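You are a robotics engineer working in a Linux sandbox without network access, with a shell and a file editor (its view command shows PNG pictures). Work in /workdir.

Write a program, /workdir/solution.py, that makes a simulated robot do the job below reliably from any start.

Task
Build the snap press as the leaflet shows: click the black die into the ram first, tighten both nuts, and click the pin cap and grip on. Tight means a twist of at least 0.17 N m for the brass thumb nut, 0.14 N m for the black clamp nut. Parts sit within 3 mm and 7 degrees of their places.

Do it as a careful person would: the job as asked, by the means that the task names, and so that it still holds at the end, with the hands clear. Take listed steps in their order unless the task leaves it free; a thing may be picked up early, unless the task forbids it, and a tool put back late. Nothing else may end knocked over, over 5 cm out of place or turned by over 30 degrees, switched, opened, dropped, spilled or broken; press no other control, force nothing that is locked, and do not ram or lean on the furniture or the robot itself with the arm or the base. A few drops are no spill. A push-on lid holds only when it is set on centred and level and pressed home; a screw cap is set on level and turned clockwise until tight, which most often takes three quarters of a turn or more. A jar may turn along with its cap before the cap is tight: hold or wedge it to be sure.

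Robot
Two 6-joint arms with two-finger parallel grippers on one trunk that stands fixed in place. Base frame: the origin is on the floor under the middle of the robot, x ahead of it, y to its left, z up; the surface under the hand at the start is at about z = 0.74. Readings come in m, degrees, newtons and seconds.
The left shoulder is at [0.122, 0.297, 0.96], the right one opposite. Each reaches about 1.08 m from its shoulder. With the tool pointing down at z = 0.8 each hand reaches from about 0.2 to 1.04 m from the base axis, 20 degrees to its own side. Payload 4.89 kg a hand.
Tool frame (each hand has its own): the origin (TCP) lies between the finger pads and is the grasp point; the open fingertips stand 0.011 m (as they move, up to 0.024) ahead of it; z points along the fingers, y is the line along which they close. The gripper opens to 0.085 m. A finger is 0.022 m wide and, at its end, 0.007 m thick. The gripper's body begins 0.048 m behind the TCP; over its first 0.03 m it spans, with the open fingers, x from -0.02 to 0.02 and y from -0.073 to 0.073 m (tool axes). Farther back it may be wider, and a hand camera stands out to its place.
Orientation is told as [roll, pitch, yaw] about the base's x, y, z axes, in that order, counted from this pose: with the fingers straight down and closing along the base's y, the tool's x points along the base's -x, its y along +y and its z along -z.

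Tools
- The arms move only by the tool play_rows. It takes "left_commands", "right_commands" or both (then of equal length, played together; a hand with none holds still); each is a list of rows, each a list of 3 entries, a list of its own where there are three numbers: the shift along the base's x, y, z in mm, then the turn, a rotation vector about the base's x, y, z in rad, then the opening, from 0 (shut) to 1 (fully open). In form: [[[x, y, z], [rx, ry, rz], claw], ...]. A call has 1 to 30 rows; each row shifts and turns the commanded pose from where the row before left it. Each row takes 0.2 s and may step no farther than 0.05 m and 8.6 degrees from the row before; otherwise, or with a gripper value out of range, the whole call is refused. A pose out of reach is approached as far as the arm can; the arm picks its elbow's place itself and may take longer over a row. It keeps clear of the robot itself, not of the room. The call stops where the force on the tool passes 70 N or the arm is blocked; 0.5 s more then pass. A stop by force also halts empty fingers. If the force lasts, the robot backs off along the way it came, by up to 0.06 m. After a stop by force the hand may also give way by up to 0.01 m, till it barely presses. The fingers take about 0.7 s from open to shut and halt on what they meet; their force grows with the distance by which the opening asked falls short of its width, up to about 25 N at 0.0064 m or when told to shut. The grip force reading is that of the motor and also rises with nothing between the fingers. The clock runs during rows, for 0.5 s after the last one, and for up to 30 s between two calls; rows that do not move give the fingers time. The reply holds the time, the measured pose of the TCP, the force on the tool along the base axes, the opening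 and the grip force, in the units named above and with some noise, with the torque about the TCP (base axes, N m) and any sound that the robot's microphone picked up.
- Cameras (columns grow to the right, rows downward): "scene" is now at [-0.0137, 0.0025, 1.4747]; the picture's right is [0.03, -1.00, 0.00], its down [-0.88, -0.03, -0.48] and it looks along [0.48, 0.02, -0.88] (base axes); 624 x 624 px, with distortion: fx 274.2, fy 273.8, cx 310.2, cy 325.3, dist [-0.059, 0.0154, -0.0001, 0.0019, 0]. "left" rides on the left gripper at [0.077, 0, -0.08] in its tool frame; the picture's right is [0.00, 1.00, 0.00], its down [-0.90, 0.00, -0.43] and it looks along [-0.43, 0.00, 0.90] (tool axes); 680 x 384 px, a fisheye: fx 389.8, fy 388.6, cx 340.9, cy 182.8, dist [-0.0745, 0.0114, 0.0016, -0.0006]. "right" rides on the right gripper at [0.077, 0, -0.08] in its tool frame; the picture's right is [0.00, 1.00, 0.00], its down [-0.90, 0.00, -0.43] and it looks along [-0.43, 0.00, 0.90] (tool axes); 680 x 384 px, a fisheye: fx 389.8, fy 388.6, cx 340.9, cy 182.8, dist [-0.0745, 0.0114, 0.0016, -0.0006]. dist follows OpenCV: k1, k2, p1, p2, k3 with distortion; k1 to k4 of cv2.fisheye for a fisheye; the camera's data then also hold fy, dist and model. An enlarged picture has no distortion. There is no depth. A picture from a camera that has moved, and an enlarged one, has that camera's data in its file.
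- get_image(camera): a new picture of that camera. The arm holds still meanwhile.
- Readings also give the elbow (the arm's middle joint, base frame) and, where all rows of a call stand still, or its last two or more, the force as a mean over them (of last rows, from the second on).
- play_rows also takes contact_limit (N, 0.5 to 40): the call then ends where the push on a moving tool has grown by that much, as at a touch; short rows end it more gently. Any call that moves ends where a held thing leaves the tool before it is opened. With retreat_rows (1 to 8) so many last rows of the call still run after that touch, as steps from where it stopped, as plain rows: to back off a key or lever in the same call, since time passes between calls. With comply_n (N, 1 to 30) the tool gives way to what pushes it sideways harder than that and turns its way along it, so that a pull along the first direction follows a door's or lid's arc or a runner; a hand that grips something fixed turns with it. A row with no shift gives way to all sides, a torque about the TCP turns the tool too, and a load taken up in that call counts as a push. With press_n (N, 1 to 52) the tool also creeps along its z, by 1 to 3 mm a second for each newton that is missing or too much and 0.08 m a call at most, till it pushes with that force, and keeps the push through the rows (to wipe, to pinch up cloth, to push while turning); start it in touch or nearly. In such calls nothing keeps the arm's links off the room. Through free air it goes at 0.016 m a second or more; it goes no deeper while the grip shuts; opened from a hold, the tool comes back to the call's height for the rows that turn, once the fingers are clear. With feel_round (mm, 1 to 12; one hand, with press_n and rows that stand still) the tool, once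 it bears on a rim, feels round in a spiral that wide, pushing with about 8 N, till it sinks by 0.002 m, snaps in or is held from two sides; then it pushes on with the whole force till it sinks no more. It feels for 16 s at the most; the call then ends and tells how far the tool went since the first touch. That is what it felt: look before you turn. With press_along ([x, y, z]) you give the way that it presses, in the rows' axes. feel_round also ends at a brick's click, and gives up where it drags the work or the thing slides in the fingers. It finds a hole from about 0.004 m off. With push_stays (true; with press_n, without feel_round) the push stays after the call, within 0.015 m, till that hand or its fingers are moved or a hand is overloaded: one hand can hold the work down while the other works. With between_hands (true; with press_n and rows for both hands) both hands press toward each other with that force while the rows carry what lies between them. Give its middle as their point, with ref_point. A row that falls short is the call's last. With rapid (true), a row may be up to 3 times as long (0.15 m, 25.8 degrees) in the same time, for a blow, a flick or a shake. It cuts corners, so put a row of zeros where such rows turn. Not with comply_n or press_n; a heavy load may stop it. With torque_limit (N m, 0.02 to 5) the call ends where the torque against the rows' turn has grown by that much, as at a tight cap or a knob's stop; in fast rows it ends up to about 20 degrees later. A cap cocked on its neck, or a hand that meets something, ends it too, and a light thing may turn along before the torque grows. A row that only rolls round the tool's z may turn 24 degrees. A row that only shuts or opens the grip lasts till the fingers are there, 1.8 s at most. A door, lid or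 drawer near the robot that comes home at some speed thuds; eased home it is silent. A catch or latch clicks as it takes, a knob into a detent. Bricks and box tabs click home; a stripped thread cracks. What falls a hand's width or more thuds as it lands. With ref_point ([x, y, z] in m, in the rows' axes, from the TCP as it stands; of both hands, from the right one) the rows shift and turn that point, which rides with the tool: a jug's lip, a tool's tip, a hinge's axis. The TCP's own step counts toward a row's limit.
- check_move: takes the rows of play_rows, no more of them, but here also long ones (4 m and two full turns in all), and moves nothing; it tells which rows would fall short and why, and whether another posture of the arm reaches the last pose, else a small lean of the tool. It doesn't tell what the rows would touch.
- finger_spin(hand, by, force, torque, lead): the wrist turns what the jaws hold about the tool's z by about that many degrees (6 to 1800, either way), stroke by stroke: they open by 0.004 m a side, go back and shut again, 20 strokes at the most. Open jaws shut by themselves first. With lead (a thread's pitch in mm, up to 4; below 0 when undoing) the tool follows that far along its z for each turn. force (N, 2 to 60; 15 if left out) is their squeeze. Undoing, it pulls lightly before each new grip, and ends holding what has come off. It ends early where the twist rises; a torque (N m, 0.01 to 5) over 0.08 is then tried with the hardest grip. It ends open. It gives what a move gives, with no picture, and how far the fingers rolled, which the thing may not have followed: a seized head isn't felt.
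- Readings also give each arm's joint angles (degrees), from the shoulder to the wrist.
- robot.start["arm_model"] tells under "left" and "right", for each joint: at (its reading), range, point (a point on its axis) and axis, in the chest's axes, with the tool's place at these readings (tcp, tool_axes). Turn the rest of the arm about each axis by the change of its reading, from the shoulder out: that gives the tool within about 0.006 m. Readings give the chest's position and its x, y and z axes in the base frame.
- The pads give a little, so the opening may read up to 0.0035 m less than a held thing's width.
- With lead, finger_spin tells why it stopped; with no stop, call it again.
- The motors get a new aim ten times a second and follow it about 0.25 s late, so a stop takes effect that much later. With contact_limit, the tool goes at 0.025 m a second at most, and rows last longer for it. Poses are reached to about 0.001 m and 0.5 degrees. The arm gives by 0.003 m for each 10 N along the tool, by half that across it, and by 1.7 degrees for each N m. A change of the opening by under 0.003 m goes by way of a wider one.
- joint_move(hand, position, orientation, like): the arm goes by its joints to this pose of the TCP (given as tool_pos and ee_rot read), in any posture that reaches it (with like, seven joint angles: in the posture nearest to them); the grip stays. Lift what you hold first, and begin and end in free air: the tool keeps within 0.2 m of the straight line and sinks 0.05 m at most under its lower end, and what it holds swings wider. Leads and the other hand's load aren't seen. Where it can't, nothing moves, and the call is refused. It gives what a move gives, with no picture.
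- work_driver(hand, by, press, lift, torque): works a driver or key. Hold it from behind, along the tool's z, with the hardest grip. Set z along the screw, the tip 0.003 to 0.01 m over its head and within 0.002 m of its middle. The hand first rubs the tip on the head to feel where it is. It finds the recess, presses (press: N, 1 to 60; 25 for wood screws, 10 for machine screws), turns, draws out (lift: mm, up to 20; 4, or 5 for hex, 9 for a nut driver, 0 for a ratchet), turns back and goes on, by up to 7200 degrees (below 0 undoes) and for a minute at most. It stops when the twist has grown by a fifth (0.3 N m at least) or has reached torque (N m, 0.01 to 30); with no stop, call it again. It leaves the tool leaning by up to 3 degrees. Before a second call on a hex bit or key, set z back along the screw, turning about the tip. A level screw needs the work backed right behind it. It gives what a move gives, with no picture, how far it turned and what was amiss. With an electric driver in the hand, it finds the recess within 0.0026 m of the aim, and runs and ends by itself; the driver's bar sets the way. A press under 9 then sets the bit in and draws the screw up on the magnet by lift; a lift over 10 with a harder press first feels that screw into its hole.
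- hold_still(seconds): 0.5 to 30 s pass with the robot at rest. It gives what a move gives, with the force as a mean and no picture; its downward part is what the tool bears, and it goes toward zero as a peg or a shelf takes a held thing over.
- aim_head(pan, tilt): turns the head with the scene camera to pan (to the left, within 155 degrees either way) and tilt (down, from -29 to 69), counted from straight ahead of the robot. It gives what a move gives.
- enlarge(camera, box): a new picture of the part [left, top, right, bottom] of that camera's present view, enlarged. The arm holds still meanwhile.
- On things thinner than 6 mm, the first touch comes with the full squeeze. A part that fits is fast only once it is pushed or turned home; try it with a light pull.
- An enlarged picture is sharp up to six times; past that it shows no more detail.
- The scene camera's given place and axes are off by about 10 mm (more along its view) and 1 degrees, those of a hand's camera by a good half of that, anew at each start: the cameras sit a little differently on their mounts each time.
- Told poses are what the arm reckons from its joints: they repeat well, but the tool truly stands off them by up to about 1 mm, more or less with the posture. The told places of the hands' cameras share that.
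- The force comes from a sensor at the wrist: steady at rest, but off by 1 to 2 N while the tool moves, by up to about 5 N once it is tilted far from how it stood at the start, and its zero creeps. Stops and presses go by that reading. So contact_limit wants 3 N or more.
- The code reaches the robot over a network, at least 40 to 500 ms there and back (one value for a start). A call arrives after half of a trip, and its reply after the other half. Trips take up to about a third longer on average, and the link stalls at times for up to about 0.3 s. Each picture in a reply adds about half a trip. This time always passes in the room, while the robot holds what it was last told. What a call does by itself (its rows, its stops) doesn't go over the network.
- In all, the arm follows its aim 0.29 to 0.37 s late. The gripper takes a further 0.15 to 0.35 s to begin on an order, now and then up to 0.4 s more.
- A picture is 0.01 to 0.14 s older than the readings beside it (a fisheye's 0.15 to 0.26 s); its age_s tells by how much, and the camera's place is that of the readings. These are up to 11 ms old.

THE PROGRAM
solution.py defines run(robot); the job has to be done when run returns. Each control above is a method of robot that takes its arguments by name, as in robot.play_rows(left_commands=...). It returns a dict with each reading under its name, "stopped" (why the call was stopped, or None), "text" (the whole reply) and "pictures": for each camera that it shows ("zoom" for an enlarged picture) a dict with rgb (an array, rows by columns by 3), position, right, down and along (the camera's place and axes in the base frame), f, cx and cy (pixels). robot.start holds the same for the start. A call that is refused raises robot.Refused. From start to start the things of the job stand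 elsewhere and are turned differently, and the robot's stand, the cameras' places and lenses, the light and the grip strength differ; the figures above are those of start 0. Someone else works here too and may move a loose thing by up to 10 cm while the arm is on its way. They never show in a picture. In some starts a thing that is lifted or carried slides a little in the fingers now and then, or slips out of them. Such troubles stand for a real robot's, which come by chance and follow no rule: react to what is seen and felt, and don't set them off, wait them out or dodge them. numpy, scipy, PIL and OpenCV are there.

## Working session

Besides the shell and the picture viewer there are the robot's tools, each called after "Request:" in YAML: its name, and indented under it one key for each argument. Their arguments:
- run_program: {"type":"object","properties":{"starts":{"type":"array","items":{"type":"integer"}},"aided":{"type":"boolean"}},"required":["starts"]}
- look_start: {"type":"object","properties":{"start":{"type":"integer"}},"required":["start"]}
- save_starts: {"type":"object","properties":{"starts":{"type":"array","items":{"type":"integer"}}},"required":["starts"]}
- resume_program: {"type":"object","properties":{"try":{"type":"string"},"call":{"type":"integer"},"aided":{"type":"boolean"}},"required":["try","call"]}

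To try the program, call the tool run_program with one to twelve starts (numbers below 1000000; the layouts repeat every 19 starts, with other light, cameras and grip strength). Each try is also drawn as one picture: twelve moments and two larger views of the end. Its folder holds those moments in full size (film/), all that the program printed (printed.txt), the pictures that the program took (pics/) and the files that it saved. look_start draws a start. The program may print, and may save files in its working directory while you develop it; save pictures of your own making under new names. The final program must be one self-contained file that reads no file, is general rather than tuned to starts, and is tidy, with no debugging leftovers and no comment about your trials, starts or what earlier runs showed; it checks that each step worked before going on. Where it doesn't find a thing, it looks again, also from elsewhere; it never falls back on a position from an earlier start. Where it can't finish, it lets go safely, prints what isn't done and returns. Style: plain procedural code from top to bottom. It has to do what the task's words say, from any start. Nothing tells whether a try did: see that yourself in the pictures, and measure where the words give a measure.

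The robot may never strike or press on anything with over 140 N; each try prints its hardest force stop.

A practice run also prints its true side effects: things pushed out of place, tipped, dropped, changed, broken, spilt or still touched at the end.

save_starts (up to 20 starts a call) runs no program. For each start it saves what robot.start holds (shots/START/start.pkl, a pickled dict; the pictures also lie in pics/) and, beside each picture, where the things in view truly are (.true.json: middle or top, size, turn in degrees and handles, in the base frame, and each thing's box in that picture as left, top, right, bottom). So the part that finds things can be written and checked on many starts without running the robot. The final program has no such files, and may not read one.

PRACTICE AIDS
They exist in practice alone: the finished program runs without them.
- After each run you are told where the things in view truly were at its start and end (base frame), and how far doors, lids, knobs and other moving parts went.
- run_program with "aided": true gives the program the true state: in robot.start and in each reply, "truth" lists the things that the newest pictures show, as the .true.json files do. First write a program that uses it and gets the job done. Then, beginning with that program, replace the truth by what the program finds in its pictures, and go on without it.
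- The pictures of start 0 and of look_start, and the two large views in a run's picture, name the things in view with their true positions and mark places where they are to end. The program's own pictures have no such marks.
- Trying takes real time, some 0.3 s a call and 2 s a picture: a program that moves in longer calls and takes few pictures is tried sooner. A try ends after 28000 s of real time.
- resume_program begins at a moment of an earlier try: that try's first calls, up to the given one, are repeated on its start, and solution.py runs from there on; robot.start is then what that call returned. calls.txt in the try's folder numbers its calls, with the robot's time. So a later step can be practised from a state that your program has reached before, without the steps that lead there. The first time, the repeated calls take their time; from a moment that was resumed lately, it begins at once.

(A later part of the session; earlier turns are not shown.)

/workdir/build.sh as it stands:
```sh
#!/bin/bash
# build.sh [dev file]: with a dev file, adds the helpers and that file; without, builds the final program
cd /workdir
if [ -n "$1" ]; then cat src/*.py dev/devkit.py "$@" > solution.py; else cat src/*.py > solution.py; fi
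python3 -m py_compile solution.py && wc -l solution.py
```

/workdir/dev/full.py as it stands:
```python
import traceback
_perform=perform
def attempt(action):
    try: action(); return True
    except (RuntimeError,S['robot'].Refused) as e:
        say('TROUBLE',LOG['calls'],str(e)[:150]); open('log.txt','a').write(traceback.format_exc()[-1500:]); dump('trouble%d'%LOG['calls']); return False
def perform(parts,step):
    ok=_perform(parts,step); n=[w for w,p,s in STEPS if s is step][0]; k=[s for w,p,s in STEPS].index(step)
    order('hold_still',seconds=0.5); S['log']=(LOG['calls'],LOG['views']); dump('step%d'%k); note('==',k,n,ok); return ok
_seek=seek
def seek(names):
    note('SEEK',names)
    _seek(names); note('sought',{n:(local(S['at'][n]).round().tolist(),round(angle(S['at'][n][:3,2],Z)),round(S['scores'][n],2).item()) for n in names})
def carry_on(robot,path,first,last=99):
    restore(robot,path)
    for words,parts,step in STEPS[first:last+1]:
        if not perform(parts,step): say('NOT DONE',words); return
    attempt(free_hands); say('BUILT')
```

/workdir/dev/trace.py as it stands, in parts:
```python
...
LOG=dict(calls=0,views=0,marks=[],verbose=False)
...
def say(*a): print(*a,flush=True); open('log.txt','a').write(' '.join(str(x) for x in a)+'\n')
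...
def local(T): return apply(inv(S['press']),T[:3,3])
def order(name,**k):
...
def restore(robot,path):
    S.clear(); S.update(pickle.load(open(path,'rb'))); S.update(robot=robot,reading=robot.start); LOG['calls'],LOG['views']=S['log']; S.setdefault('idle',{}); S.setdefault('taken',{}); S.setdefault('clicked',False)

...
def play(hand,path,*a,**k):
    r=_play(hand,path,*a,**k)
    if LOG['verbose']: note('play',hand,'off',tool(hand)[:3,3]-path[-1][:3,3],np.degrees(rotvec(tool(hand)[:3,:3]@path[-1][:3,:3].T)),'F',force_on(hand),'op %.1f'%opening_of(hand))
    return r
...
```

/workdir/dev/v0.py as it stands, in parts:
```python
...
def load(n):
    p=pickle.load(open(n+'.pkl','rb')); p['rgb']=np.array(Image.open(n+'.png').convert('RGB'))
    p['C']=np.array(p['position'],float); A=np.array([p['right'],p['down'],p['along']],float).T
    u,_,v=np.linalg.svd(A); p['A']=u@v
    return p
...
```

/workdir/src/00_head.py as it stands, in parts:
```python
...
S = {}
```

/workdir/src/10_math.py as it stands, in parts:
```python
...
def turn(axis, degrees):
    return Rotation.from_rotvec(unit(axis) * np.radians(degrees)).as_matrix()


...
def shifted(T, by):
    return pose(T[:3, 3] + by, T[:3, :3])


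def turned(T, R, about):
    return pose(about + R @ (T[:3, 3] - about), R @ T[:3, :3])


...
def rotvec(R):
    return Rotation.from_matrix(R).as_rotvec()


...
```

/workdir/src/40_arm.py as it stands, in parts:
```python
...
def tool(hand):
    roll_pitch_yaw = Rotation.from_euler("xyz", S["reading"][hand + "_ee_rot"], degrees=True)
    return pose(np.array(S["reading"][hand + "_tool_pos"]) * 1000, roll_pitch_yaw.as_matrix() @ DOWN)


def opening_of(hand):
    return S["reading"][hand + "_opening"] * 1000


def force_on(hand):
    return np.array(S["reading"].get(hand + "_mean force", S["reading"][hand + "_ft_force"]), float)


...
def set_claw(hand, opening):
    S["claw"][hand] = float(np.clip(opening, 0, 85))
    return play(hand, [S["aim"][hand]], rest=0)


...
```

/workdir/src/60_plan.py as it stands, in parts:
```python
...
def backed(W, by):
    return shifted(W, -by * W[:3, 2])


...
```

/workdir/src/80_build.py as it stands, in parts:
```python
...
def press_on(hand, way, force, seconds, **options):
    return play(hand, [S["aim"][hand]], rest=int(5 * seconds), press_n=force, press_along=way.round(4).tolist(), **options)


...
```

Request:
run_program:
  starts: [12,14,3,8]

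```text
start 12: the program ran to its end; ended at 1097 s after 492 calls; force stops 0; side effects: none; picture: runs/027_start12/film.png
truly, at the start (base frame, m): brass die middle [0.528, 0.069, 0.761], turned -43.0 degrees; edge guide middle [0.336, -0.008, 0.76], turned 119.0 degrees; press head middle [0.555, 0.212, 0.796], turned 124.0 degrees; return spring middle [0.509, 0.376, 0.763], turned 155.0 degrees; ram middle [0.616, 0.373, 0.785], turned 135.0 degrees; press lever middle [0.607, -0.232, 0.771], turned 0.0 degrees; pivot pin middle [0.507, -0.253, 0.767], turned -103.0 degrees; brass thumb nut middle [0.634, -0.359, 0.757], turned -168.0 degrees; black clamp nut middle [0.45, -0.289, 0.757], turned -152.0 degrees; black die middle [0.587, 0.309, 0.761], turned 136.0 degrees; lever grip middle [0.488, -0.414, 0.779], turned 157.0 degrees; pin cap middle [0.429, -0.428, 0.757], turned -21.0 degrees; press frame middle [0.537, -0.05, 0.809], turned -90.0 degrees; snap press leaflet middle [0.782, -0.08, 0.873], turned -91.0 degrees; snap press kit board middle [0.507, -0.05, 0.755], turned -90.0 degrees
truly, at the end (base frame, m): brass die middle [0.488, -0.048, 0.779], turned -45.0 degrees; edge guide middle [0.528, -0.048, 0.779], turned -91.0 degrees; press head middle [0.538, -0.048, 0.87], turned -90.0 degrees; return spring middle [0.486, -0.048, 0.871], turned 110.0 degrees; ram middle [0.487, -0.048, 0.859], turned 59.0 degrees; press lever middle [0.452, -0.048, 0.902], turned -90.0 degrees; pivot pin middle [0.524, -0.051, 0.905], turned -174.0 degrees; brass thumb nut middle [0.53, -0.091, 0.778], turned -81.0 degrees; black clamp nut middle [0.587, -0.049, 0.868], turned -57.0 degrees; black die middle [0.453, -0.217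, 0.756], turned 30.0 degrees; lever grip middle [0.369, -0.047, 0.898], turned -83.0 degrees; pin cap middle [0.524, -0.025, 0.905], turned 0.0 degrees
The snap press is built.

start 14: the program ran to its end; ended at 1311 s after 523 calls; force stops 0; side effects: none; picture: runs/027_start14/film.png
truly, at the start (base frame, m): brass die middle [0.335, 0.0, 0.761], turned 18.0 degrees; edge guide middle [0.343, 0.204, 0.763], turned -117.0 degrees; press head middle [0.547, 0.157, 0.796], turned 46.0 degrees; return spring middle [0.268, 0.082, 0.754], turned 141.0 degrees; ram middle [0.469, 0.256, 0.785], turned 146.0 degrees; press lever middle [0.557, -0.332, 0.771], turned 0.0 degrees; pivot pin middle [0.457, -0.353, 0.767], turned -101.0 degrees; brass thumb nut middle [0.268, -0.2, 0.749], turned -11.0 degrees; black clamp nut middle [0.563, -0.567, 0.757], turned 4.0 degrees; black die middle [0.332, 0.091, 0.761], turned -100.0 degrees; lever grip middle [0.402, -0.566, 0.779], turned 172.0 degrees; pin cap middle [0.366, -0.16, 0.757], turned 39.0 degrees; snap press leaflet middle [0.76, -0.166, 0.873], turned -89.0 degrees; press frame middle [0.487, -0.15, 0.809], turned -90.0 degrees; snap press kit board middle [0.457, -0.15, 0.755], turned -90.0 degrees
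truly, at the end (base frame, m): brass die middle [0.438, -0.149, 0.779], turned -10.0 degrees; edge guide middle [0.479, -0.149, 0.779], turned -90.0 degrees; press head middle [0.488, -0.148, 0.87], turned -90.0 degrees; return spring middle [0.438, -0.149, 0.871], turned 94.0 degrees; ram middle [0.438, -0.148, 0.859], turned -155.0 degrees; press lever middle [0.403, -0.149, 0.902], turned -90.0 degrees; pivot pin middle [0.475, -0.151, 0.905], turned -177.0 degrees; brass thumb nut middle [0.481, -0.191, 0.778], turned 44.0 degrees; black clamp nut middle [0.538, -0.149, 0.868], turned 78.0 degrees; black die middle [0.439, -0.148, 0.82], turned 66.0 degrees; lever grip middle [0.32, -0.15, 0.898], turned -87.0 degrees; pin cap middle [0.475, -0.126, 0.905], turned 0.0 degrees
The snap press is built.

start 3: the program ran to its end; ended at 825 s after 480 calls; force stops 0; side effects: none; picture: runs/027_start3/film.png
truly, at the start (base frame, m): brass die middle [0.418, -0.193, 0.761], turned -65.0 degrees; edge guide middle [0.59, 0.311, 0.763], turned -151.0 degrees; press head middle [0.492, 0.198, 0.796], turned -99.0 degrees; return spring middle [0.499, 0.293, 0.763], turned 111.0 degrees; ram middle [0.265, 0.12, 0.776], turned 21.0 degrees; press lever middle [0.557, -0.282, 0.771], turned 0.0 degrees; pivot pin middle [0.457, -0.303, 0.767], turned -101.0 degrees; brass thumb nut middle [0.473, -0.499, 0.757], turned -143.0 degrees; black clamp nut middle [0.58, -0.449, 0.757], turned 45.0 degrees; black die middle [0.286, -0.182, 0.752], turned -150.0 degrees; lever grip middle [0.266, -0.254, 0.77], turned 109.0 degrees; pin cap middle [0.356, -0.136, 0.757], turned -94.0 degrees; snap press leaflet middle [0.733, -0.14, 0.873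], turned -96.0 degrees; press frame middle [0.487, -0.1, 0.809], turned -90.0 degrees; snap press kit board middle [0.457, -0.1, 0.755], turned -90.0 degrees
truly, at the end (base frame, m): brass die middle [0.436, -0.101, 0.779], turned -50.0 degrees; edge guide middle [0.477, -0.101, 0.779], turned -90.0 degrees; press head middle [0.492, 0.198, 0.796], turned -99.0 degrees; return spring middle [0.499, 0.293, 0.763], turned 111.0 degrees; ram middle [0.265, 0.119, 0.776], turned 21.0 degrees; press lever middle [0.557, -0.282, 0.771], turned 0.0 degrees; pivot pin middle [0.457, -0.303, 0.767], turned -103.0 degrees; brass thumb nut middle [0.479, -0.143, 0.778], turned -82.0 degrees; black clamp nut middle [0.58, -0.449, 0.757], turned 45.0 degrees; black die middle [0.265, 0.119, 0.816], turned -94.0 degrees; lever grip middle [0.266, -0.254, 0.77], turned 109.0 degrees; pin cap middle [0.356, -0.136, 0.757], turned -94.0 degrees
LOST thumb nut 14.8
TROUBLE 273 the thumb nut takes a twist of only 0.15 N m
LOST thumb nut 14.8
LOST thumb nut 14.8
LOST thumb nut 14.8
LOST thumb nut 14.8
LOST thumb nut 14.8
LOST thumb nut 14.8
LOST thumb nut 14.3
LOST thumb nut 14.3
LOST thumb nut 14.3
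LOST thumb nut 14.3
TROUBLE 375 the thumb nut cannot be picked up
LOST thumb nut 14.3
LOST thumb nut 14.3
LOST thumb nut 14.3
LOST thumb nut 14.3
LOST thumb nut 14.3
LOST thumb nut 13.2
LOST thumb nut 12.9
LOST thumb nut 14.8
LOST thumb nut 14.8
LOST thumb nut 14.8
TROUBLE 477 the thumb nut cannot be picked up
Not done: tighten the thumb nut; put the head on the column; tighten the clamp nut; stand the spring on the head; put the ram through the spring; pin the lever to the head; click the cap on the pin; click the grip on the lever.

start 8: the program ran to its end; ended at 977 s after 483 calls; force stops 0; side effects: none; picture: runs/027_start8/film.png
truly, at the start (base frame, m): brass die middle [0.456, 0.175, 0.761], turned 73.0 degrees; edge guide middle [0.621, 0.203, 0.763], turned 82.0 degrees; press head middle [0.389, 0.063, 0.796], turned 5.0 degrees; return spring middle [0.455, 0.113, 0.763], turned 91.0 degrees; ram middle [0.374, -0.039, 0.785], turned 45.0 degrees; press lever middle [0.607, -0.332, 0.771], turned 0.0 degrees; pivot pin middle [0.507, -0.353, 0.767], turned -103.0 degrees; brass thumb nut middle [0.439, -0.557, 0.757], turned 120.0 degrees; black clamp nut middle [0.522, -0.465, 0.757], turned 99.0 degrees; black die middle [0.378, -0.112, 0.761], turned -122.0 degrees; lever grip middle [0.429, -0.301, 0.779], turned -120.0 degrees; pin cap middle [0.329, -0.135, 0.748], turned 113.0 degrees; snap press leaflet middle [0.798, -0.137, 0.873], turned -88.0 degrees; press frame middle [0.537, -0.15, 0.809], turned -90.0 degrees; snap press kit board middle [0.507, -0.15, 0.755], turned -90.0 degrees
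truly, at the end (base frame, m): brass die middle [0.484, -0.15, 0.779], turned 42.0 degrees; edge guide middle [0.526, -0.151, 0.779], turned -91.0 degrees; press head middle [0.389, 0.063, 0.796], turned 5.0 degrees; return spring middle [0.455, 0.113, 0.763], turned 91.0 degrees; ram middle [0.373, -0.041, 0.785], turned 45.0 degrees; press lever middle [0.607, -0.332, 0.771], turned 0.0 degrees; pivot pin middle [0.507, -0.353, 0.767], turned -104.0 degrees; brass thumb nut middle [0.527, -0.193, 0.778], turned -171.0 degrees; black clamp nut middle [0.522, -0.465, 0.757], turned 99.0 degrees; black die middle [0.373, -0.041, 0.825], turned -116.0 degrees; lever grip middle [0.429, -0.301, 0.779], turned -120.0 degrees; pin cap middle [0.329, -0.135, 0.748], turned 113.0 degrees
TROUBLE 240 the thumb nut takes a twist of only 0.18 N m
LOST thumb nut 14.7
LOST thumb nut 14.7
LOST thumb nut 14.7
LOST thumb nut 14.7
LOST thumb nut 14.7
LOST thumb nut 14.7
LOST thumb nut 14.7
LOST thumb nut 14.7
LOST thumb nut 14.7
LOST thumb nut 14.7
TROUBLE 354 the thumb nut cannot be picked up
LOST thumb nut 14.7
LOST thumb nut 14.7
LOST thumb nut 14.7
LOST thumb nut 14.7
LOST thumb nut 14.7
LOST thumb nut 14.7
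LOST thumb nut 14.5
LOST thumb nut 14.7
LOST thumb nut 14.5
LOST thumb nut 14.7
TROUBLE 480 the thumb nut cannot be picked up
Not done: tighten the thumb nut; put the head on the column; tighten the clamp nut; stand the spring on the head; put the ram through the spring; pin the lever to the head; click the cap on the pin; click the grip on the lever.
```

```bash
cd /workdir; grep -n "heard" runs/027_start*/log.txt | sed 's/runs.027_//; s/.stopped.: .stopped in row/row/' | cut -c1-230; sed -n '/== 0/,/== 1/p' runs/027_start12/log.txt | cut -c1-200; grep -h "ram with" runs/027_start12/log.txt | cut -c1-200
```

```text
start12/log.txt:8:  [61 108s] play_rows left {'contact_limit': 10} at [ 77.81 424.13  98.58] F [ 0.2 -0.4  1.2] M [0.02 0.02 0.03] op 14.9 {row 12 (left hand): the force on the to', 'heard': 'snap'}
start12/log.txt:83:  [301 725s] play_rows left {'contact_limit': 3} at [-117.64 -137.29   29.38] F [ 0.9 -2.6  0.6] M [0.3  0.13 0.18] op 15.6 {row 7 (left hand): the force on the too', 'heard': 'pop'}
start12/log.txt:89:  [317 761s] play_rows right {} at [-68.23  -4.11 265.88] F [-2.7  1.2 -2.5] M [-0.14 -0.37 -0.17] op 25.6 {'heard': 'thud'}
start12/log.txt:145:  [454 1036s] play_rows left {} at [-13.7   43.09 163.58] F [ 0.6  6.9 -1.8] M [-0.02  0.1  -0.17] op 19.9 {'heard': 'snap'}
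start12/log.txt:155:  [486 1087s] play_rows right {'contact_limit': 10} at [-178.35    1.99  164.28] F [-3.3  0.8 -1.4] M [-0.14 -0.26 -0.06] op 24.0 {row 25 (right hand): the force on the t', 'heard': 'snap'}
start14/log.txt:8:  [63 132s] play_rows left {'contact_limit': 10} at [-16.9  405.99  97.88] F [-0.1 -0.4  1.2] M [ 0.08 -0.02  0.  ] op 14.8 {row 11 (left hand): the force on the to', 'heard': 'snap'}
start14/log.txt:151:  [485 1236s] play_rows right {} at [-13.08 -37.52 171.18] F [-1.5 -8.5 -1.4] M [-0.2  -0.04 -0.08] op 19.5 {'heard': 'snap'}
start14/log.txt:161:  [517 1299s] play_rows right {'contact_limit': 10} at [-176.03    0.5   165.48] F [-3.7  1.1  2.1] M [-0.12 -0.2  -0.04] op 24.2 {row 25 (right hand): the force on the t', 'heard': 'snap'}
start3/log.txt:8:  [62 117s] play_rows left {'contact_limit': 10} at [-220.94  219.1    89.48] F [-0.3  0.  -0.3] M [-0.01 -0.05  0.  ] op 14.8 {row 11 (left hand): the force on the to', 'heard': 'snap'}
start8/log.txt:8:  [62 118s] play_rows left {'contact_limit': 10} at [-161.86  111.87   96.82] F [-1.1 -0.3  7.2] M [0.07 0.05 0.03] op 14.7 {'heard': 'snap'}
  [47 82s] == 0 find the kit True
  [47 82s] plan black die (0.7, [('left', 0), ('left', 0)]) 6.1s
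  [50 92s] loose black die v17 l 1.17 moved 1.7 [-1.69  0.31  0.01] at [ 48.57 359.67   0.01] tilt 0.0
  [55 99s] in hand black die v18 l 1.08 mid [ 0.03 -0.15 20.22] d [ 0.11 -0.15  0.15] [-0.08  0.06 -0.  ] op 14.9 Fz -0.6 tool [ 0.08 -0.    0.2 ]
  [55 99s] vantage black die [0. 0. 0.] tool z [-0. -0. -1.] x [-0.97 -0.23  0.  ]
  [58 102s] in hand black die v19 l 1.09 mid [-0.   -0.18 20.22] d [-0.03 -0.03  0.  ] [-0.04 -0.01 -0.  ] op 14.9 Fz -0.8 tool [-0.15  0.03 -0.12]
  [59 102s] loose ram v20 l 1.09 moved 1.9 [-1.62  0.36 -0.11] at [ 77.58 423.71  -0.03] tilt 0.1
  [61 108s] play_rows left {'contact_limit': 10} at [ 77.81 424.13  98.58] F [ 0.2 -0.4  1.2] M [0.02 0.02 0.03] op 14.9 {'stopped': 'stopped in row 12 (left hand): the force on the to', 'heard': 'sna
  [61 108s] slid black die True off [ 0.49  0.28 -0.1 ] origin [ 77.99 424.02  62.86] load [0.23 0.29 1.16]
  [64 111s] confirm black die v21 s 0.85 n 87 [ 77.61 424.64  62.87] off seat [ 0.11  0.88 -0.1 ] tilt 0.1 yaw 15.1
  [65 113s] == 1 click the black die into the ram True
  [284 684s] plan ram with die (11.2, [('left', 60), ('left', 34), ('right', 41), ('right', 46)]) 7.4s
  [290 704s] loose ram with die v53 l 1.01 moved 1.4 [ 0.14  1.31 -0.16] at [ 77.64 424.95  -0.2 ] tilt 0.1
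  [295 712s] in hand ram with die v54 l 1.17 mid [ 3.02  0.28 19.78] d [-0.56  0.28  0.1 ] [ 0.3  -0.07  0.52] op 15.6 Fz -2.3 tool [ 0.77  0.16 -0.12]
  [299 722s] in hand ram with die v55 l 1.11 mid [ 2.31  0.21 20.21] d [-0.7  -0.07  0.44] [-0.12  0.46 -0.21] op 15.6 Fz -0.5 tool [-0.56  0.14  0.32]
  [304 729s] loose ram with die v56 l 1.11 moved 2.6 [ 2.17 -0.98 -0.39] at [ -75.3  -161.34   13.59] tilt 94.1
  [304 729s] plan ram with die (4.7, [('right', 41), ('right', 46)]) 2.6s
  [310 746s] loose ram with die v57 l 1.06 moved 0.4 [0.21 0.16 0.04] at [ -75.14 -161.25   13.68] tilt 94.2
  [315 754s] in hand ram with die v58 l 1.10 mid [19.29  0.21 40.06] d [0.13 0.21 0.59] [-0.07  1.59  0.08] op 25.6 Fz -3.9 tool [ 0.14 -0.13  0.32]
  [315 754s] vantage ram with die [0. 0. 0.] tool z [ 0.71  0.18 -0.68] x [-0.66 -0.18 -0.73]
  [319 763s] in hand ram with die v59 l 0.71 mid [18.49  0.28 40.17] d [-0.8   0.07  0.11] [-0.   -1.91  0.01] op 25.6 Fz -1.6 tool [-0.15  0.22 -0.05]
  [327 784s] slid ram with die True off [-1.17 -0.75  0.03] origin [-52.98   0.46 146.15] load [1.52 0.69 1.18]
  [330 787s] confirm ram with die v61 s 0.72 n 150 [-53.19   0.49 146.2 ] off seat [-1.17 -0.75  0.08] tilt 0.3 yaw -165.1
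```

```bash
cd /workdir && for s in 3 8 12 14; do echo $s; grep -h "nip\|slid thumb\|slid clamp\|confirm thumb\|confirm clamp" runs/027_start$s/log.txt | cut -c1-140; done
```

```text
3
  [137 250s] slid thumb nut True off [-1.   -1.    7.86] origin [ -7.82 -43.64  28.86] load [-0.6  -0.62  0.64]
  [185 439s] nip (np.int64(39), 0.24000000000000002) 0.120 origin [ -8.07 -41.87  23.36]
  [206 463s] nip (np.int64(39), 0.24000000000000002) 0.147 origin [ -7.51 -43.33  22.96]
  [227 486s] nip (np.int64(39), 0.24000000000000002) 0.128 origin [ -8.02 -43.24  23.17]
  [248 510s] nip (np.int64(39), 0.24000000000000002) 0.148 origin [ -8.13 -43.2   22.56]
  [269 534s] nip (np.int64(39), 0.24000000000000002) 0.145 origin [ -8.02 -43.17  22.66]
  [273 539s] confirm thumb nut v38 s 0.84 n 178 [ -7.89 -43.04  22.84] off seat [-0.84 -1.02  1.84] tilt 0.3 yaw 18.0
8
  [144 277s] slid thumb nut True off [0.09 0.05 6.42] origin [ -6.28 -42.32  27.42] load [ 0.   -0.5  -0.11]
  [198 496s] nip (np.int64(33), 0.24000000000000002) 0.177 origin [ -6.9  -41.67  21.72]
  [217 517s] nip (np.int64(33), 0.24000000000000002) 0.155 origin [ -6.52 -41.77  21.72]
  [236 537s] nip (np.int64(33), 0.24000000000000002) 0.177 origin [ -6.47 -41.79  21.32]
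  [240 542s] confirm thumb nut v39 s 0.83 n 180 [ -6.68 -42.28  21.69] off seat [ 0.32 -0.28  0.69] tilt 0.0 yaw 15.0
12
  [128 237s] slid thumb nut True off [-0.33 -0.6   6.49] origin [ -7.58 -41.96  27.49] load [-0.66 -1.44  0.42]
  [175 444s] nip (np.int64(36), 0.24000000000000002) 0.253 origin [ -7.4  -41.8   21.88]
  [179 449s] confirm thumb nut v37 s 0.83 n 178 [ -7.83 -41.63  22.01] off seat [-0.8   0.43  1.01] tilt 0.3 yaw 14.7
  [224 532s] slid clamp nut True off [-0.43  0.24  7.51] origin [ 49.57   0.84 117.49] load [-0.7  -0.38  0.6 ]
  [261 649s] nip (np.int64(105), 0.21000000000000002) 0.215 origin [ 49.91   0.91 109.99]
  [265 654s] confirm clamp nut v47 s 0.73 n 218 [ 49.89   0.56 110.51] off seat [-0.14  0.55  0.51] tilt 0.2 yaw 51.4
14
  [126 270s] slid thumb nut True off [0.05 0.54 6.33] origin [ -6.88 -42.18  27.34] load [-0.03  0.56  0.85]
  [181 494s] nip (np.int64(36), 0.24000000000000002) 0.210 origin [ -7.12 -42.77  21.04]
  [193 511s] nip (np.int64(36), 0.24000000000000002) 0.258 origin [ -7.28 -42.52  21.24]
  [197 517s] confirm thumb nut v36 s 0.83 n 178 [ -7.19 -42.62  21.95] off seat [-0.18 -0.69  0.95] tilt 0.4 yaw 15.1
  [239 608s] slid clamp nut True off [-0.1   0.87  7.46] origin [ 50.48   1.58 117.54] load [-0.47  0.19  0.29]
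  [274 739s] nip (np.int64(105), 0.21000000000000002) 0.217 origin [ 50.27   1.78 110.04]
  [278 745s] confirm clamp nut v46 s 0.64 n 215 [ 51.07   1.03 110.86] off seat [1.02 0.97 0.86] tilt 0.5 yaw 51.3
```

```bash
cd /workdir && ls runs/027_start3/*.state | xargs -n1 basename | tr '\n' ' '; grep -h "thumb" runs/027_start3/log.txt | head -5 | cut -c1-200; grep -h "in hand thumb" runs/027_start{8,12,14}/log.txt | head -2 | cut -c1-200; cat > dev/e1.py <<'E'
def run(robot):
    restore(robot,'/workdir/runs/027_start3/trouble273.state'); LOG['calls']=273
    h='right' if np.linalg.norm(tool('right')[:3,3]-S['at']['thumb nut'][:3,3])<150 else 'left'
    top=backed(S['aim'][h],-45); play(h,[top],stride=10,rest=3); say(h,local(tool(h)),local(S['at']['thumb nut']))
    M=lambda r:r[h+'_torque'][2]
    def stroke(W,tag,step=3,n=10,**k):
        set_claw(h,30); play(h,[W],rest=2); z=np.mean([M(order('hold_still',seconds=0.5)) for _ in range(3)]); f0=force_on(h)
        set_claw(h,0); r=order('hold_still',seconds=0.5); g=r[h+'_grip_force']; out=[]
        for i in range(1,n+1):
            r=play(h,[turned(W,turn(Z,-step*i),W[:3,3])],rest=0,twist=k.get('tw',8),**{a:b for a,b in k.items() if a!='tw'}); out.append(round(M(r)-z,2).item())
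            if r['stopped']: out.append('stop'); break
        say(tag,'grip',g,'op %.1f'%opening_of(h),out,'F',force_on(h)-f0)
    stroke(top,'plain')
    stroke(top,'fast',30,1)
    for lim in (0.15,0.18,0.21,0.25): stroke(top,'lim %.2f'%lim,30,1,torque_limit=lim,tw=5)
    stroke(shifted(top,-3*Z),'deep')
    stroke(shifted(top,4*Z),'shallow')
    set_claw(h,30); play(h,[turned(top,turn(Z,-10),top[:3,3])],rest=2)
    r=order('finger_spin',hand=h,by=15,force=60,torque=0.22); say(r['text'][:500]); say(np.degrees(rotvec(tool(h)[:3,:3]@top[:3,:3].T))); S['aim'][h]=tool(h)
    stroke(top,'plain')
E
./build.sh dev/trace.py dev/full.py dev/e1.py
```

```text
step0.state step1.state step2.state step3.state step4.state trouble273.state trouble375.state trouble477.state   [108 200s] plan thumb nut (1.0, [('right', 0), ('right', 0)]) 0.1s
  [114 214s] loose thumb nut v32 l 1.14 moved 0.6 [-0.51 -0.28  0.09] at [ -14.24 -399.32    0.09] tilt 0.0
LOST thumb nut 14.8
  [121 225s] loose thumb nut v33 l 1.10 moved 1.9 [-1.35 -1.32 -0.01] at [ -15.23 -400.42    0.07] tilt 0.0
  [121 225s] plan thumb nut (1.0, [('right', 0), ('right', 0)]) 0.2s
  [138 267s] in hand thumb nut v36 l 1.14 mid [ 0.73 -0.3  18.6 ] d [ 0.18 -0.3  -0.07] [-0.06 -0.4  -0.01] op 24.0 Fz -0.6 tool [-0.15  0.11  0.18]
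  [141 273s] in hand thumb nut v37 l 1.18 mid [ 0.8  -0.41 18.41] d [ 0.07 -0.12 -0.19] [-0.03 -0.12 -0.  ] op 24.0 Fz -0.2 tool [-0.09 -0.18  0.06]
2088 solution.py
```

Request:
resume_program:
  try: "027_start3"
  call: 273

```text
start 3: the program ran to its end; ended at 689 s after 112 calls; force stops 0; side effects: sp guide nut is still touched; picture: runs/028_start3/film.png
truly, at the start (base frame, m): brass die middle [0.418, -0.193, 0.761], turned -65.0 degrees; edge guide middle [0.59, 0.311, 0.763], turned -151.0 degrees; press head middle [0.492, 0.198, 0.796], turned -99.0 degrees; return spring middle [0.499, 0.293, 0.763], turned 111.0 degrees; ram middle [0.265, 0.12, 0.776], turned 21.0 degrees; press lever middle [0.557, -0.282, 0.771], turned 0.0 degrees; pivot pin middle [0.457, -0.303, 0.767], turned -101.0 degrees; brass thumb nut middle [0.473, -0.499, 0.757], turned -143.0 degrees; black clamp nut middle [0.58, -0.449, 0.757], turned 45.0 degrees; black die middle [0.286, -0.182, 0.752], turned -150.0 degrees; lever grip middle [0.266, -0.254, 0.77], turned 109.0 degrees; pin cap middle [0.356, -0.136, 0.757], turned -94.0 degrees; snap press leaflet middle [0.733, -0.14, 0.873], turned -96.0 degrees; press frame middle [0.487, -0.1, 0.809], turned -90.0 degrees; snap press kit board middle [0.457, -0.1, 0.755], turned -90.0 degrees
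truly, at the end (base frame, m): brass die middle [0.437, -0.1, 0.779], turned -50.0 degrees; edge guide middle [0.477, -0.1, 0.779], turned -90.0 degrees; press head middle [0.492, 0.198, 0.796], turned -99.0 degrees; return spring middle [0.499, 0.293, 0.763], turned 111.0 degrees; ram middle [0.265, 0.119, 0.776], turned 21.0 degrees; press lever middle [0.557, -0.282, 0.771], turned 0.0 degrees; pivot pin middle [0.457, -0.303, 0.767], turned -103.0 degrees; brass thumb nut middle [0.48, -0.142, 0.778], turned -85.0 degrees; black clamp nut middle [0.58, -0.449, 0.757], turned 45.0 degrees; black die middle [0.265, 0.119, 0.816], turned -94.0 degrees; lever grip middle [0.266, -0.254, 0.77], turned 109.0 degrees; pin cap middle [0.356, -0.136, 0.757], turned -94.0 degrees; press frame middle [0.487, -0.1, 0.809], turned -90.0 degrees; snap press kit board middle [0.457, -0.1, 0.755], turned -90.0 degrees; snap press leaflet middle [0.733, -0.14, 0.873], turned -96.0 degrees
right [ -7.03 -43.36  52.68] [ -7.89 -43.04  22.84]
plain grip 22.5 op 24.1 [0.15, 0.15, 0.12, 0.12, 0.1, 0.11, 0.11, 0.09, 0.07, 0.1] F [ 0.66 -0.02 -0.15]
fast grip 22.8 op 24.1 [0.09] F [-0.06  0.51 -0.01]
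lim 0.15 grip 22.6 op 24.1 [0.13] F [ 0.22  0.18 -0.29]
lim 0.18 grip 22.7 op 24.1 [0.07] F [-0.32 -0.34  0.44]
lim 0.21 grip 22.7 op 24.1 [0.07] F [-0.16  0.32 -0.01]
lim 0.25 grip 22.8 op 24.1 [0.1] F [ 0.17 -0.04  0.08]
deep grip 22.8 op 24.1 [0.13, 0.1, 0.12, 0.1, 0.06, 0.07, 0.12, 0.08, 0.09, 0.07] F [-0.17 -0.57 -0.05]
shallow grip 23.1 op 24.1 [0.11, 0.14, 0.14, 0.1, 0.08, 0.06, 0.11, 0.13, 0.12, 0.06] F [ 0.33 -0.14 -0.13]
clock: 669.6
left_tool_pos: [0.4399, 0.4699, 1.0894]
left_ee_rot: [0.0, -0.1, 0.0]
left_ft_force: [-0.6, 0.4, -0.4]
left_mean force: [-0.44, 0.58, -0.34]
left_torque: [-0.07, -0.1, 0.0]
left_opening: 0.0524
left_grip_force: 0.1
left_joint angles: [-28.0, -18.1, 0.0, 112.9, 94.9, 90.0, -27.9]
left_elbow: [-0.053, 0.352, 1.364]
right_tool_pos: [0.4799, -0.1424, 0.8017]
right_ee_rot: [0.1, -0.3, -7.0]
right_ft_force: [-0.6, 0.2, 0.1]
right_mean force: [-0.46, 0.18, 0.07]
right_torque: [0.0, -0.09, 
[ -0.1   -0.01 -25.  ]
plain grip 22.4 op 24.1 [0.11, 0.13, 0.14, 0.14, 0.09, 0.07, 0.09, 0.11, 0.09, 0.06] F [-0.5   3.37  0.2 ]
```

```bash
cd /workdir && python3 - <<'E'
import pickle
for s in (12,14):
    r=pickle.load(open(f'runs/027_start{s}/step9.state','rb'))['reading']; print(s,r['right_grip_force'],r['right_opening'])
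E
cat > dev/e1.py <<'E'
def run(robot):
    restore(robot,'/workdir/runs/027_start3/trouble273.state'); LOG['calls']=273
    h='right'
    top=backed(S['aim'][h],-45); play(h,[top],stride=10,rest=3)
    M=lambda r:r[h+'_torque'][2]
    def stroke(W,tag,step=3,n=10,claw=0,**k):
        set_claw(h,30); play(h,[W],rest=2); z=np.mean([M(order('hold_still',seconds=0.5)) for _ in range(3)]); f0=force_on(h)
        set_claw(h,claw); r=order('hold_still',seconds=0.5); g=r[h+'_grip_force']; out=[]; op=[]
        for i in range(1,n+1):
            r=play(h,[turned(W,turn(Z,-step*i),W[:3,3])],rest=0); out.append(round(100*(M(r)-z))); op.append(round(opening_of(h),1))
        say(tag,'grip',g,r[h+'_grip_force'],out,'op',min(op),max(op),'F',force_on(h)-f0)
    def axial_(W,tag,way,n=10,step=0.6):
        set_claw(h,30); play(h,[W],rest=2); f0=force_on(h); set_claw(h,0); out=[]
        for i in range(1,n+1):
            play(h,[shifted(W,i*step*way)],rest=0); out.append(round((force_on(h)-f0)@way,1).item())
        say(tag,out)
    stroke(top,'fine',1.5,20)
    axial_(top,'down',-Z)
    axial_(top,'along x',top[:3,0],8,0.5)
    stroke(top,'claw15',claw=15)
    stroke(top,'claw21',claw=21)
    stroke(shifted(top,3*top[:3,0]),'off x 3',n=6)
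    stroke(shifted(top,2*top[:3,1]),'off y 2',n=6)
    set_claw(h,30); play(h,[turned(top,turn(Z,-10),top[:3,3])],rest=2)
    r=order('finger_spin',hand=h,by=15,force=60,torque=0.22); say(r['text'][-330:]); S['aim'][h]=tool(h)
    set_claw(h,30); play(h,[top,shifted(top,16*Z)],stride=5); set_claw(h,9); f0=force_on(h); z=M(order('hold_still',seconds=0.5))
    play(h,[shifted(top,6*Z)],stride=1,contact_limit=5,rest=0); W=S['aim'][h]; say('touch',local(W))
    for F in (20,40):
        r=press_on(h,-Z,F,2); 
        r=play(h,[turned(S['aim'][h],turn(Z,-12),W[:3,3])],twist=2,rest=0,press_n=F); say('press',F,force_on(h)-f0,round(M(r)-z,2),opening_of(h))
E
./build.sh dev/trace.py dev/full.py dev/e1.py
```

```text
12 28.3 0.0196
14 30.7 0.0195
2098 solution.py
```

Request:
resume_program:
  try: "027_start3"
  call: 273

```text
start 3: the program ran to its end; ended at 698 s after 124 calls; force stops 0; side effects: sp guide nut is still touched; picture: runs/029_start3/film.png
truly, at the start (base frame, m): brass die middle [0.418, -0.193, 0.761], turned -65.0 degrees; edge guide middle [0.59, 0.311, 0.763], turned -151.0 degrees; press head middle [0.492, 0.198, 0.796], turned -99.0 degrees; return spring middle [0.499, 0.293, 0.763], turned 111.0 degrees; ram middle [0.265, 0.12, 0.776], turned 21.0 degrees; press lever middle [0.557, -0.282, 0.771], turned 0.0 degrees; pivot pin middle [0.457, -0.303, 0.767], turned -101.0 degrees; brass thumb nut middle [0.473, -0.499, 0.757], turned -143.0 degrees; black clamp nut middle [0.58, -0.449, 0.757], turned 45.0 degrees; black die middle [0.286, -0.182, 0.752], turned -150.0 degrees; lever grip middle [0.266, -0.254, 0.77], turned 109.0 degrees; pin cap middle [0.356, -0.136, 0.757], turned -94.0 degrees; snap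 press leaflet middle [0.733, -0.14, 0.873], turned -96.0 degrees; press frame middle [0.487, -0.1, 0.809], turned -90.0 degrees; snap press kit board middle [0.457, -0.1, 0.755], turned -90.0 degrees
truly, at the end (base frame, m): brass die middle [0.437, -0.1, 0.779], turned -50.0 degrees; edge guide middle [0.477, -0.1, 0.779], turned -90.0 degrees; press head middle [0.492, 0.198, 0.796], turned -99.0 degrees; return spring middle [0.499, 0.293, 0.763], turned 111.0 degrees; ram middle [0.265, 0.119, 0.776], turned 21.0 degrees; press lever middle [0.557, -0.282, 0.771], turned 0.0 degrees; pivot pin middle [0.457, -0.303, 0.767], turned -103.0 degrees; brass thumb nut middle [0.48, -0.142, 0.778], turned -85.0 degrees; black clamp nut middle [0.58, -0.449, 0.757], turned 45.0 degrees; black die middle [0.265, 0.119, 0.816], turned -94.0 degrees; lever grip middle [0.266, -0.254, 0.77], turned 109.0 degrees; pin cap middle [0.356, -0.136, 0.757], turned -94.0 degrees; press frame middle [0.487, -0.1, 0.809], turned -90.0 degrees; snap press kit board middle [0.457, -0.1, 0.755], turned -90.0 degrees; snap press leaflet middle [0.733, -0.14, 0.873], turned -96.0 degrees
fine grip 23.0 22.5 [11, 11, 12, 10, 14, 14, 13, 10, 9, 7, 7, 9, 10, 9, 12, 13, 7, 8, 9, 5] op 23.5 24.1 F [ 0.15 -0.27 -0.61]
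down [-3.0, -5.5, -4.9, -8.1, -8.0, -10.5, -10.5, -10.1, -10.3, -10.3]
along x [-3.0, -4.4, -4.2, -7.1, -6.9, -9.2, -10.8, -10.5]
claw15 grip 18.3 22.9 [10, 10, 14, 11, 9, 10, 11, 12, 10, 9] op 23.5 24.1 F [-0.24 -0.2   0.49]
claw21 grip 5.4 5.9 [4, 4, 6, 5, 3, 1, 4, 4, 6, 3] op 23.5 24.1 F [ 0.06 -0.57  0.27]
off x 3 grip 22.7 23.1 [14, 15, 15, 8, 12, 10] op 23.5 24.1 F [ 0.04  3.6  -0.17]
off y 2 grip 22.7 22.8 [10, 14, 10, 9, 5, 4] op 23.5 24.1 F [-1.35 -5.29  0.95]
 [-0.01, -0.16, 0.02]
right_opening: 0.0367
right_grip_force: 0.1
right_joint angles: [18.2, 20.6, 0.0, 122.8, 143.9, 90.2, 25.0]
right_elbow: [0.2001, -0.3669, 1.3581]
chest position: [0.0, 0.0001, 0.96]
chest axes: [[1.0, 0.0, 0.0], [0.0, 1.0, 0.0], [0.0, 0.0, 1.0]]
head pan, tilt: [-11.4, 55.4]
fingers rolled: 15.0
strokes: 1
touch [ -6.63 -43.96  62.18]
press 20 [-2.   -0.63 20.74] 0.1 9.2
press 40 [-2.9  -2.03 37.74] 0.23 9.5
```

```bash
cd /workdir && cat > dev/e1.py <<'E'
def run(robot):
    restore(robot,'/workdir/runs/027_start3/trouble273.state'); LOG['calls']=273
    h='right'
    top=backed(S['aim'][h],-45)
    M=lambda r:r[h+'_torque'][2]
    def yaw(tag):
        r=order('enlarge',camera=h,box=[200,50,480,330]); t=[t for t in r['truth'] if 'thumb' in t['name']]
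        say(tag,[(x['yaw'],x['centre']) for x in t])
    yaw('start')
    for op,F in ((9,20),(9,30),(9,40),(9,50),(13,50),(3,50)):
        set_claw(h,op); play(h,[shifted(top,16*Z)],stride=5,rest=2); f0=force_on(h); z=M(order('hold_still',seconds=0.5))
        play(h,[shifted(top,4*Z)],stride=1,contact_limit=5,rest=0); W=S['aim'][h]
        press_on(h,-Z,F,2); out=[]
        for i in range(6):
            r=play(h,[turned(S['aim'][h],turn(Z,-4),W[:3,3])],twist=2.1,rest=0,press_n=F); out.append(round(100*(M(r)-z)))
        say('press',op,F,force_on(h)-f0,out,opening_of(h),local(tool(h)))
        play(h,[shifted(S['aim'][h],30*Z)],stride=5); yaw('after')
E
./build.sh dev/trace.py dev/full.py dev/e1.py
```

```text
2085 solution.py
```

Request:
resume_program:
  try: "027_start3"
  call: 273
  aided: true

```text
start 3: the program ran to its end; ended at 656 s after 79 calls; force stops 0; side effects: none; picture: runs/030_start3/film.png
truly, at the start (base frame, m): brass die middle [0.418, -0.193, 0.761], turned -65.0 degrees; edge guide middle [0.59, 0.311, 0.763], turned -151.0 degrees; press head middle [0.492, 0.198, 0.796], turned -99.0 degrees; return spring middle [0.499, 0.293, 0.763], turned 111.0 degrees; ram middle [0.265, 0.12, 0.776], turned 21.0 degrees; press lever middle [0.557, -0.282, 0.771], turned 0.0 degrees; pivot pin middle [0.457, -0.303, 0.767], turned -101.0 degrees; brass thumb nut middle [0.473, -0.499, 0.757], turned -143.0 degrees; black clamp nut middle [0.58, -0.449, 0.757], turned 45.0 degrees; black die middle [0.286, -0.182, 0.752], turned -150.0 degrees; lever grip middle [0.266, -0.254, 0.77], turned 109.0 degrees; pin cap middle [0.356, -0.136, 0.757], turned -94.0 degrees; snap press leaflet middle [0.733, -0.14,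 0.873], turned -96.0 degrees; press frame middle [0.487, -0.1, 0.809], turned -90.0 degrees; snap press kit board middle [0.457, -0.1, 0.755], turned -90.0 degrees
truly, at the end (base frame, m): brass die middle [0.439, -0.1, 0.779], turned -50.0 degrees; edge guide middle [0.479, -0.099, 0.779], turned -90.0 degrees; press head middle [0.493, 0.198, 0.796], turned -99.0 degrees; return spring middle [0.5, 0.293, 0.763], turned 111.0 degrees; ram middle [0.265, 0.119, 0.776], turned 21.0 degrees; press lever middle [0.558, -0.282, 0.771], turned 0.0 degrees; pivot pin middle [0.458, -0.303, 0.767], turned -103.0 degrees; brass thumb nut middle [0.482, -0.141, 0.778], turned -85.0 degrees; black clamp nut middle [0.581, -0.449, 0.757], turned 45.0 degrees; black die middle [0.265, 0.119, 0.816], turned -94.0 degrees; lever grip middle [0.266, -0.254, 0.77], turned 109.0 degrees; pin cap middle [0.357, -0.136, 0.757], turned -94.0 degrees; press frame middle [0.489, -0.099, 0.809], turned -90.0 degrees; snap press kit board middle [0.458, -0.1, 0.755], turned -90.0 degrees; snap press leaflet middle [0.733, -0.14, 0.873], turned -96.0 degrees
start [(-82.0, [0.48, -0.142, 0.778])]
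press 9 20 [-1.67 -1.56 19.98] [15, 16, 15, 16, 16, 9] 10.1 [ -5.43 -43.26  62.08]
after [(-82.0, [0.48, -0.142, 0.778])]
press 9 30 [-0.43 -1.33 27.41] [18, 9, 17, 17, 23, 23] 8.7 [ -5.33 -43.76  62.38]
after [(-82.0, [0.48, -0.142, 0.778])]
press 9 40 [ 2.3   1.79 23.96] [30, 31, 28, 31, 27, 30] 8.7 [ -6.73 -42.86  62.08]
after [(-83.0, [0.481, -0.142, 0.778])]
press 9 50 [ 2.19  2.76 25.98] [36, 37, 29, 34, 38, 35] 9.5 [ -6.53 -43.56  62.38]
after [(-84.0, [0.481, -0.142, 0.778])]
press 13 50 [ 1.98  1.28 14.73] [29, 37, 37, 32, 33, 30] 15.100000000000001 [ -5.53 -43.66  61.98]
after [(-84.0, [0.482, -0.142, 0.778])]
press 3 50 [-5.94 -5.7  48.47] [30, 20, 22, 30, 31, 32] 0.0 [ -5.13 -43.26  61.68]
after [(-85.0, [0.482, -0.141, 0.778])]
```

```bash
cd /workdir && for r in 014 015 016; do echo $r; grep -v "plan\|loose\|in hand\|sight" runs/${r}_start12/log.txt | tail -32 | cut -c1-170 | sed 's/play_rows right//; s/.stopped.: .stopped//'; done | tail -75
```

```text
014
  [131 234s]  {'contact_limit': 7} at [  97.23 -308.2    28.8 ] F [ 0.3  0.  -0.3] M [0.01 0.05 0.03] op 38.4 {}
  [137 244s] sweep 36 104.5996611319871
  [143 252s]  {'contact_limit': 5} at [ -7.55 -41.97  55.8 ] F [ 1.1 -1.2 -0.4] M [0.15 0.19 0.  ] op 24.0 { in row 7 (right hand): the 
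  [143 252s] slid thumb nut short 7.85 off [-0.52 -0.06  7.85] origin [ -7.58 -41.98  27.62]
  [144 253s] hold_still right {'seconds': 0.5} at [ -7.55 -41.97  55.8 ] F [-0.92 -1.34 -0.22] M [0.25 0.21 0.  ] op 24.0 {}
== nut on stud call 144 t 253
  [146 255s]  {'press_n': 5, 'press_along': [-0.0, -0.0, -1.0]} at [ -7.45 -41.97  55.8 ] F [-3.19 -1.73  4.23] M [ 0.24  0.15 -0.01] op 24.0 {}
  [147 257s]  {'press_n': 5, 'press_along': [0, 0, -1], 'torque_limit': 0.2} at [ -7.45 -41.87  55.7 ] F [-4.  -1.   5.9] M [0.08 0.1  0.04] op 24.0 {}
  [147 257s] origin [ -7.56 -41.94  27.52] 68.99825468581216
  [152 265s]  {'press_n': 5, 'press_along': [0, 0, -1], 'torque_limit': 0.2} at [ -7.35 -42.07  56.2 ] F [-0.1 -1.2  7.3] M [0.05 0.18 0.03] op 24.0 {}
  [152 265s] origin [ -7.28 -41.94  28.02] 68.79633464295436
  [157 274s]  {'press_n': 5, 'press_along': [0, 0, -1], 'torque_limit': 0.2} at [ -7.55 -41.77  56.  ] F [-1.8 -1.2  7.4] M [0.05 0.09 0.02] op 24.0 {}
  [157 274s] origin [ -7.67 -41.73  27.82] 68.4958112183087
  [162 282s]  {'press_n': 5, 'press_along': [0, 0, -1], 'torque_limit': 0.2} at [ -7.55 -41.77  56.1 ] F [-0.6 -1.6  4.7] M [0.1  0.08 0.02] op 24.0 {}
  [162 282s] origin [ -7.58 -41.76  27.92] 68.59720745051438
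  [167 290s]  {'press_n': 5, 'press_along': [0, 0, -1], 'torque_limit': 0.2} at [ -8.15 -41.77  56.1 ] F [0.  1.5 6.1] M [0.06 0.22 0.01] op 23.6 {}
  [167 290s] origin [ -8.18 -41.76  27.92] 68.99720745051438
  [172 299s]  {'press_n': 5, 'press_along': [0, 0, -1], 'torque_limit': 0.2} at [ -8.15 -41.87  56.  ] F [0.7 2.6 3.7] M [0.05 0.19 0.02] op 24.0 {}
  [172 299s] origin [ -8.19 -41.75  27.82] 68.59476388731282
  [178 308s]  {'press_n': 5, 'press_along': [0, 0, -1], 'torque_limit': 0.2} at [ -7.95 -41.87  56.1 ] F [ 0.3 -1.7  4.2] M [0.08 0.18 0.01] op 24.0 {}
  [178 308s] origin [ -7.99 -41.75  27.92] 68.89476388731282
  [184 318s]  {'press_n': 5, 'press_along': [0, 0, -1], 'torque_limit': 0.2} at [ -7.25 -41.97  56.1 ] F [ 0.  -0.5  4.6] M [0.03 0.16 0.03] op 24.0 {}
  [184 318s] origin [ -7.25 -41.87  27.92] 68.6958110907058
015
  [145 265s]  {'torque_limit': 0.09} at [ -6.55 -41.67  55.7 ] F [ 1.3 -0.9 -0.6] M [0.14 0.19 0.01] op 24.0 {}
  [146 277s]  {'torque_limit': 0.09} at [ -6.85 -41.77  56.  ] F [ 0.8  0.  -0.4] M [0.14 0.15 0.  ] op 24.0 {}
  [147 288s]  {'torque_limit': 0.09} at [ -6.95 -41.67  56.3 ] F [ 0.3 -0.6 -0.8] M [0.1  0.06 0.01] op 24.0 {}
  [148 300s]  {'torque_limit': 0.09} at [ -6.95 -41.67  56.3 ] F [ 0.9  0.1 -0.7] M [-0.01  0.12  0.01] op 23.6 {}
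  [149 300s] nut [ -7.29 -41.87  25.96] tool says [ -7.   -41.78  28.12] 104.69825468581216
  [150 313s]  {'torque_limit': 0.09} at [ -6.95 -41.57  56.4 ] F [ 1.  -0.9 -1.4] M [ 0.12  0.14 -0.04] op 24.0 {}
  [151 325s]  {'torque_limit': 0.09} at [ -6.95 -41.67  55.7 ] F [ 0.9 -0.3 -1. ] M [0.05 0.13 0.01] op 24.0 {}
  [152 336s]  {'torque_limit': 0.09} at [ -6.95 -41.67  56.1 ] F [ 0.2  0.  -0.7] M [0.09 0.05 0.03] op 23.6 {}
  [153 347s]  {'torque_limit': 0.09} at [ -7.15 -41.77  56.3 ] F [ 1.4 -0.4 -0.8] M [ 0.12  0.23 -0.02] op 24.0 {}
  [154 347s] nut [ -7.44 -41.73  24.4 ] tool says [ -7.2  -41.89  28.12] 104.49825468581216
  [155 359s]  {'torque_limit': 0.09} at [ -6.95 -41.67  55.8 ] F [ 0.4 -0.9 -0.3] M [0.14 0.05 0.02] op 24.0 {}
  [156 370s]  {'torque_limit': 0.09} at [ -6.85 -41.67  56.1 ] F [ 0.6  0.9 -0.5] M [0.11 0.09 0.02] op 23.6 {}
  [157 381s]  {'torque_limit': 0.09} at [ -6.95 -41.77  56.2 ] F [ 0.8 -0.7 -0.4] M [ 0.13  0.12 -0.01] op 24.0 {}
  [158 393s]  {'torque_limit': 0.09} at [ -7.05 -41.87  56.1 ] F [ 0.7 -0.5 -0.4] M [0.12 0.1  0.01] op 24.0 {}
  [159 393s] nut [ -7.35 -41.78  22.77] tool says [ -7.06 -41.97  27.92] 104.79860374226969
  [160 405s]  {'torque_limit': 0.09} at [ -7.05 -41.87  56.4 ] F [ 0.2  0.  -1.4] M [0.09 0.06 0.  ] op 23.6 {}
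  [161 417s]  {'torque_limit': 0.09} at [ -6.95 -41.87  55.8 ] F [ 1.2 -0.6 -0.6] M [ 0.07  0.17 -0.02] op 24.0 {}
  [162 427s]  {'torque_limit': 0.09} at [ -6.85 -41.97  56.1 ] F [ 1.2 -0.2 -0.9] M [0.03 0.17 0.02] op 30.0 { in row 25 (right hand): t
  [163 427s] nut [ -6.85 -42.08  29.87] tool says [ -6.92 -42.11  27.92] 74.99930187326136
  [163 427s] nts allow a turn about the tool's z of: [130.0, -210.0]
chest position: [-0.0001, -0.0, 0.9598]
chest axes: [[1.0, 0.0, 0.0], [0.0, 1.0, 0.0], [0.0, 0.0, 1.0]]
head pan, tilt: [-4.4, 53.9]
stopped in row 25 (right hand): the torque grew by the amount asked; the commanded pose is now the measured one
  [164 428s] hold_still right {'seconds': 0.5} at [ -6.85 -42.07  56.1 ] F [ 0.68 -0.44 -0.33] M [0.05 0.11 0.01] op 30.0 {}
== nut down call 164 t 428
016
  [166 430s] nut [ -7.07 -41.56  21.4 ] tool says [ -6.65 -41.97  22.32] 104.8986037422697
  [180 444s] 105:-0.02 102:0.15 99:0.14 96:0.12 93:0.14 91:0.25 87:0.26 84:0.26 81:0.19 78:0.22 76:0.25 72:0.27 70:0.27 37.8
  [183 447s] nut [ -7.01 -41.56  21.27] tool says [ -6.55 -42.07  22.62] 104.79860374226969
  [197 461s] 105:0.10 102:0.33 100:0.31 96:0.26 93:0.27 90:0.23 87:0.24 84:0.26 81:0.27 78:0.22 75:0.22 72:0.27 69:0.31 37.9
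  [200 464s] nut [ -6.92 -41.52  21.14] tool says [ -6.41 -42.16  22.82] 104.99895280298058
  [214 478s] 105:-0.03 102:0.25 99:0.29 96:0.32 94:0.33 90:0.26 87:0.24 84:0.24 81:0.26 78:0.24 75:0.20 72:0.24 69:0.26 37.6
  [216 479s] nut [ -7.37 -41.72  21.36] tool says [ -7.13 -42.1   22.72] 68.89930187326138
```

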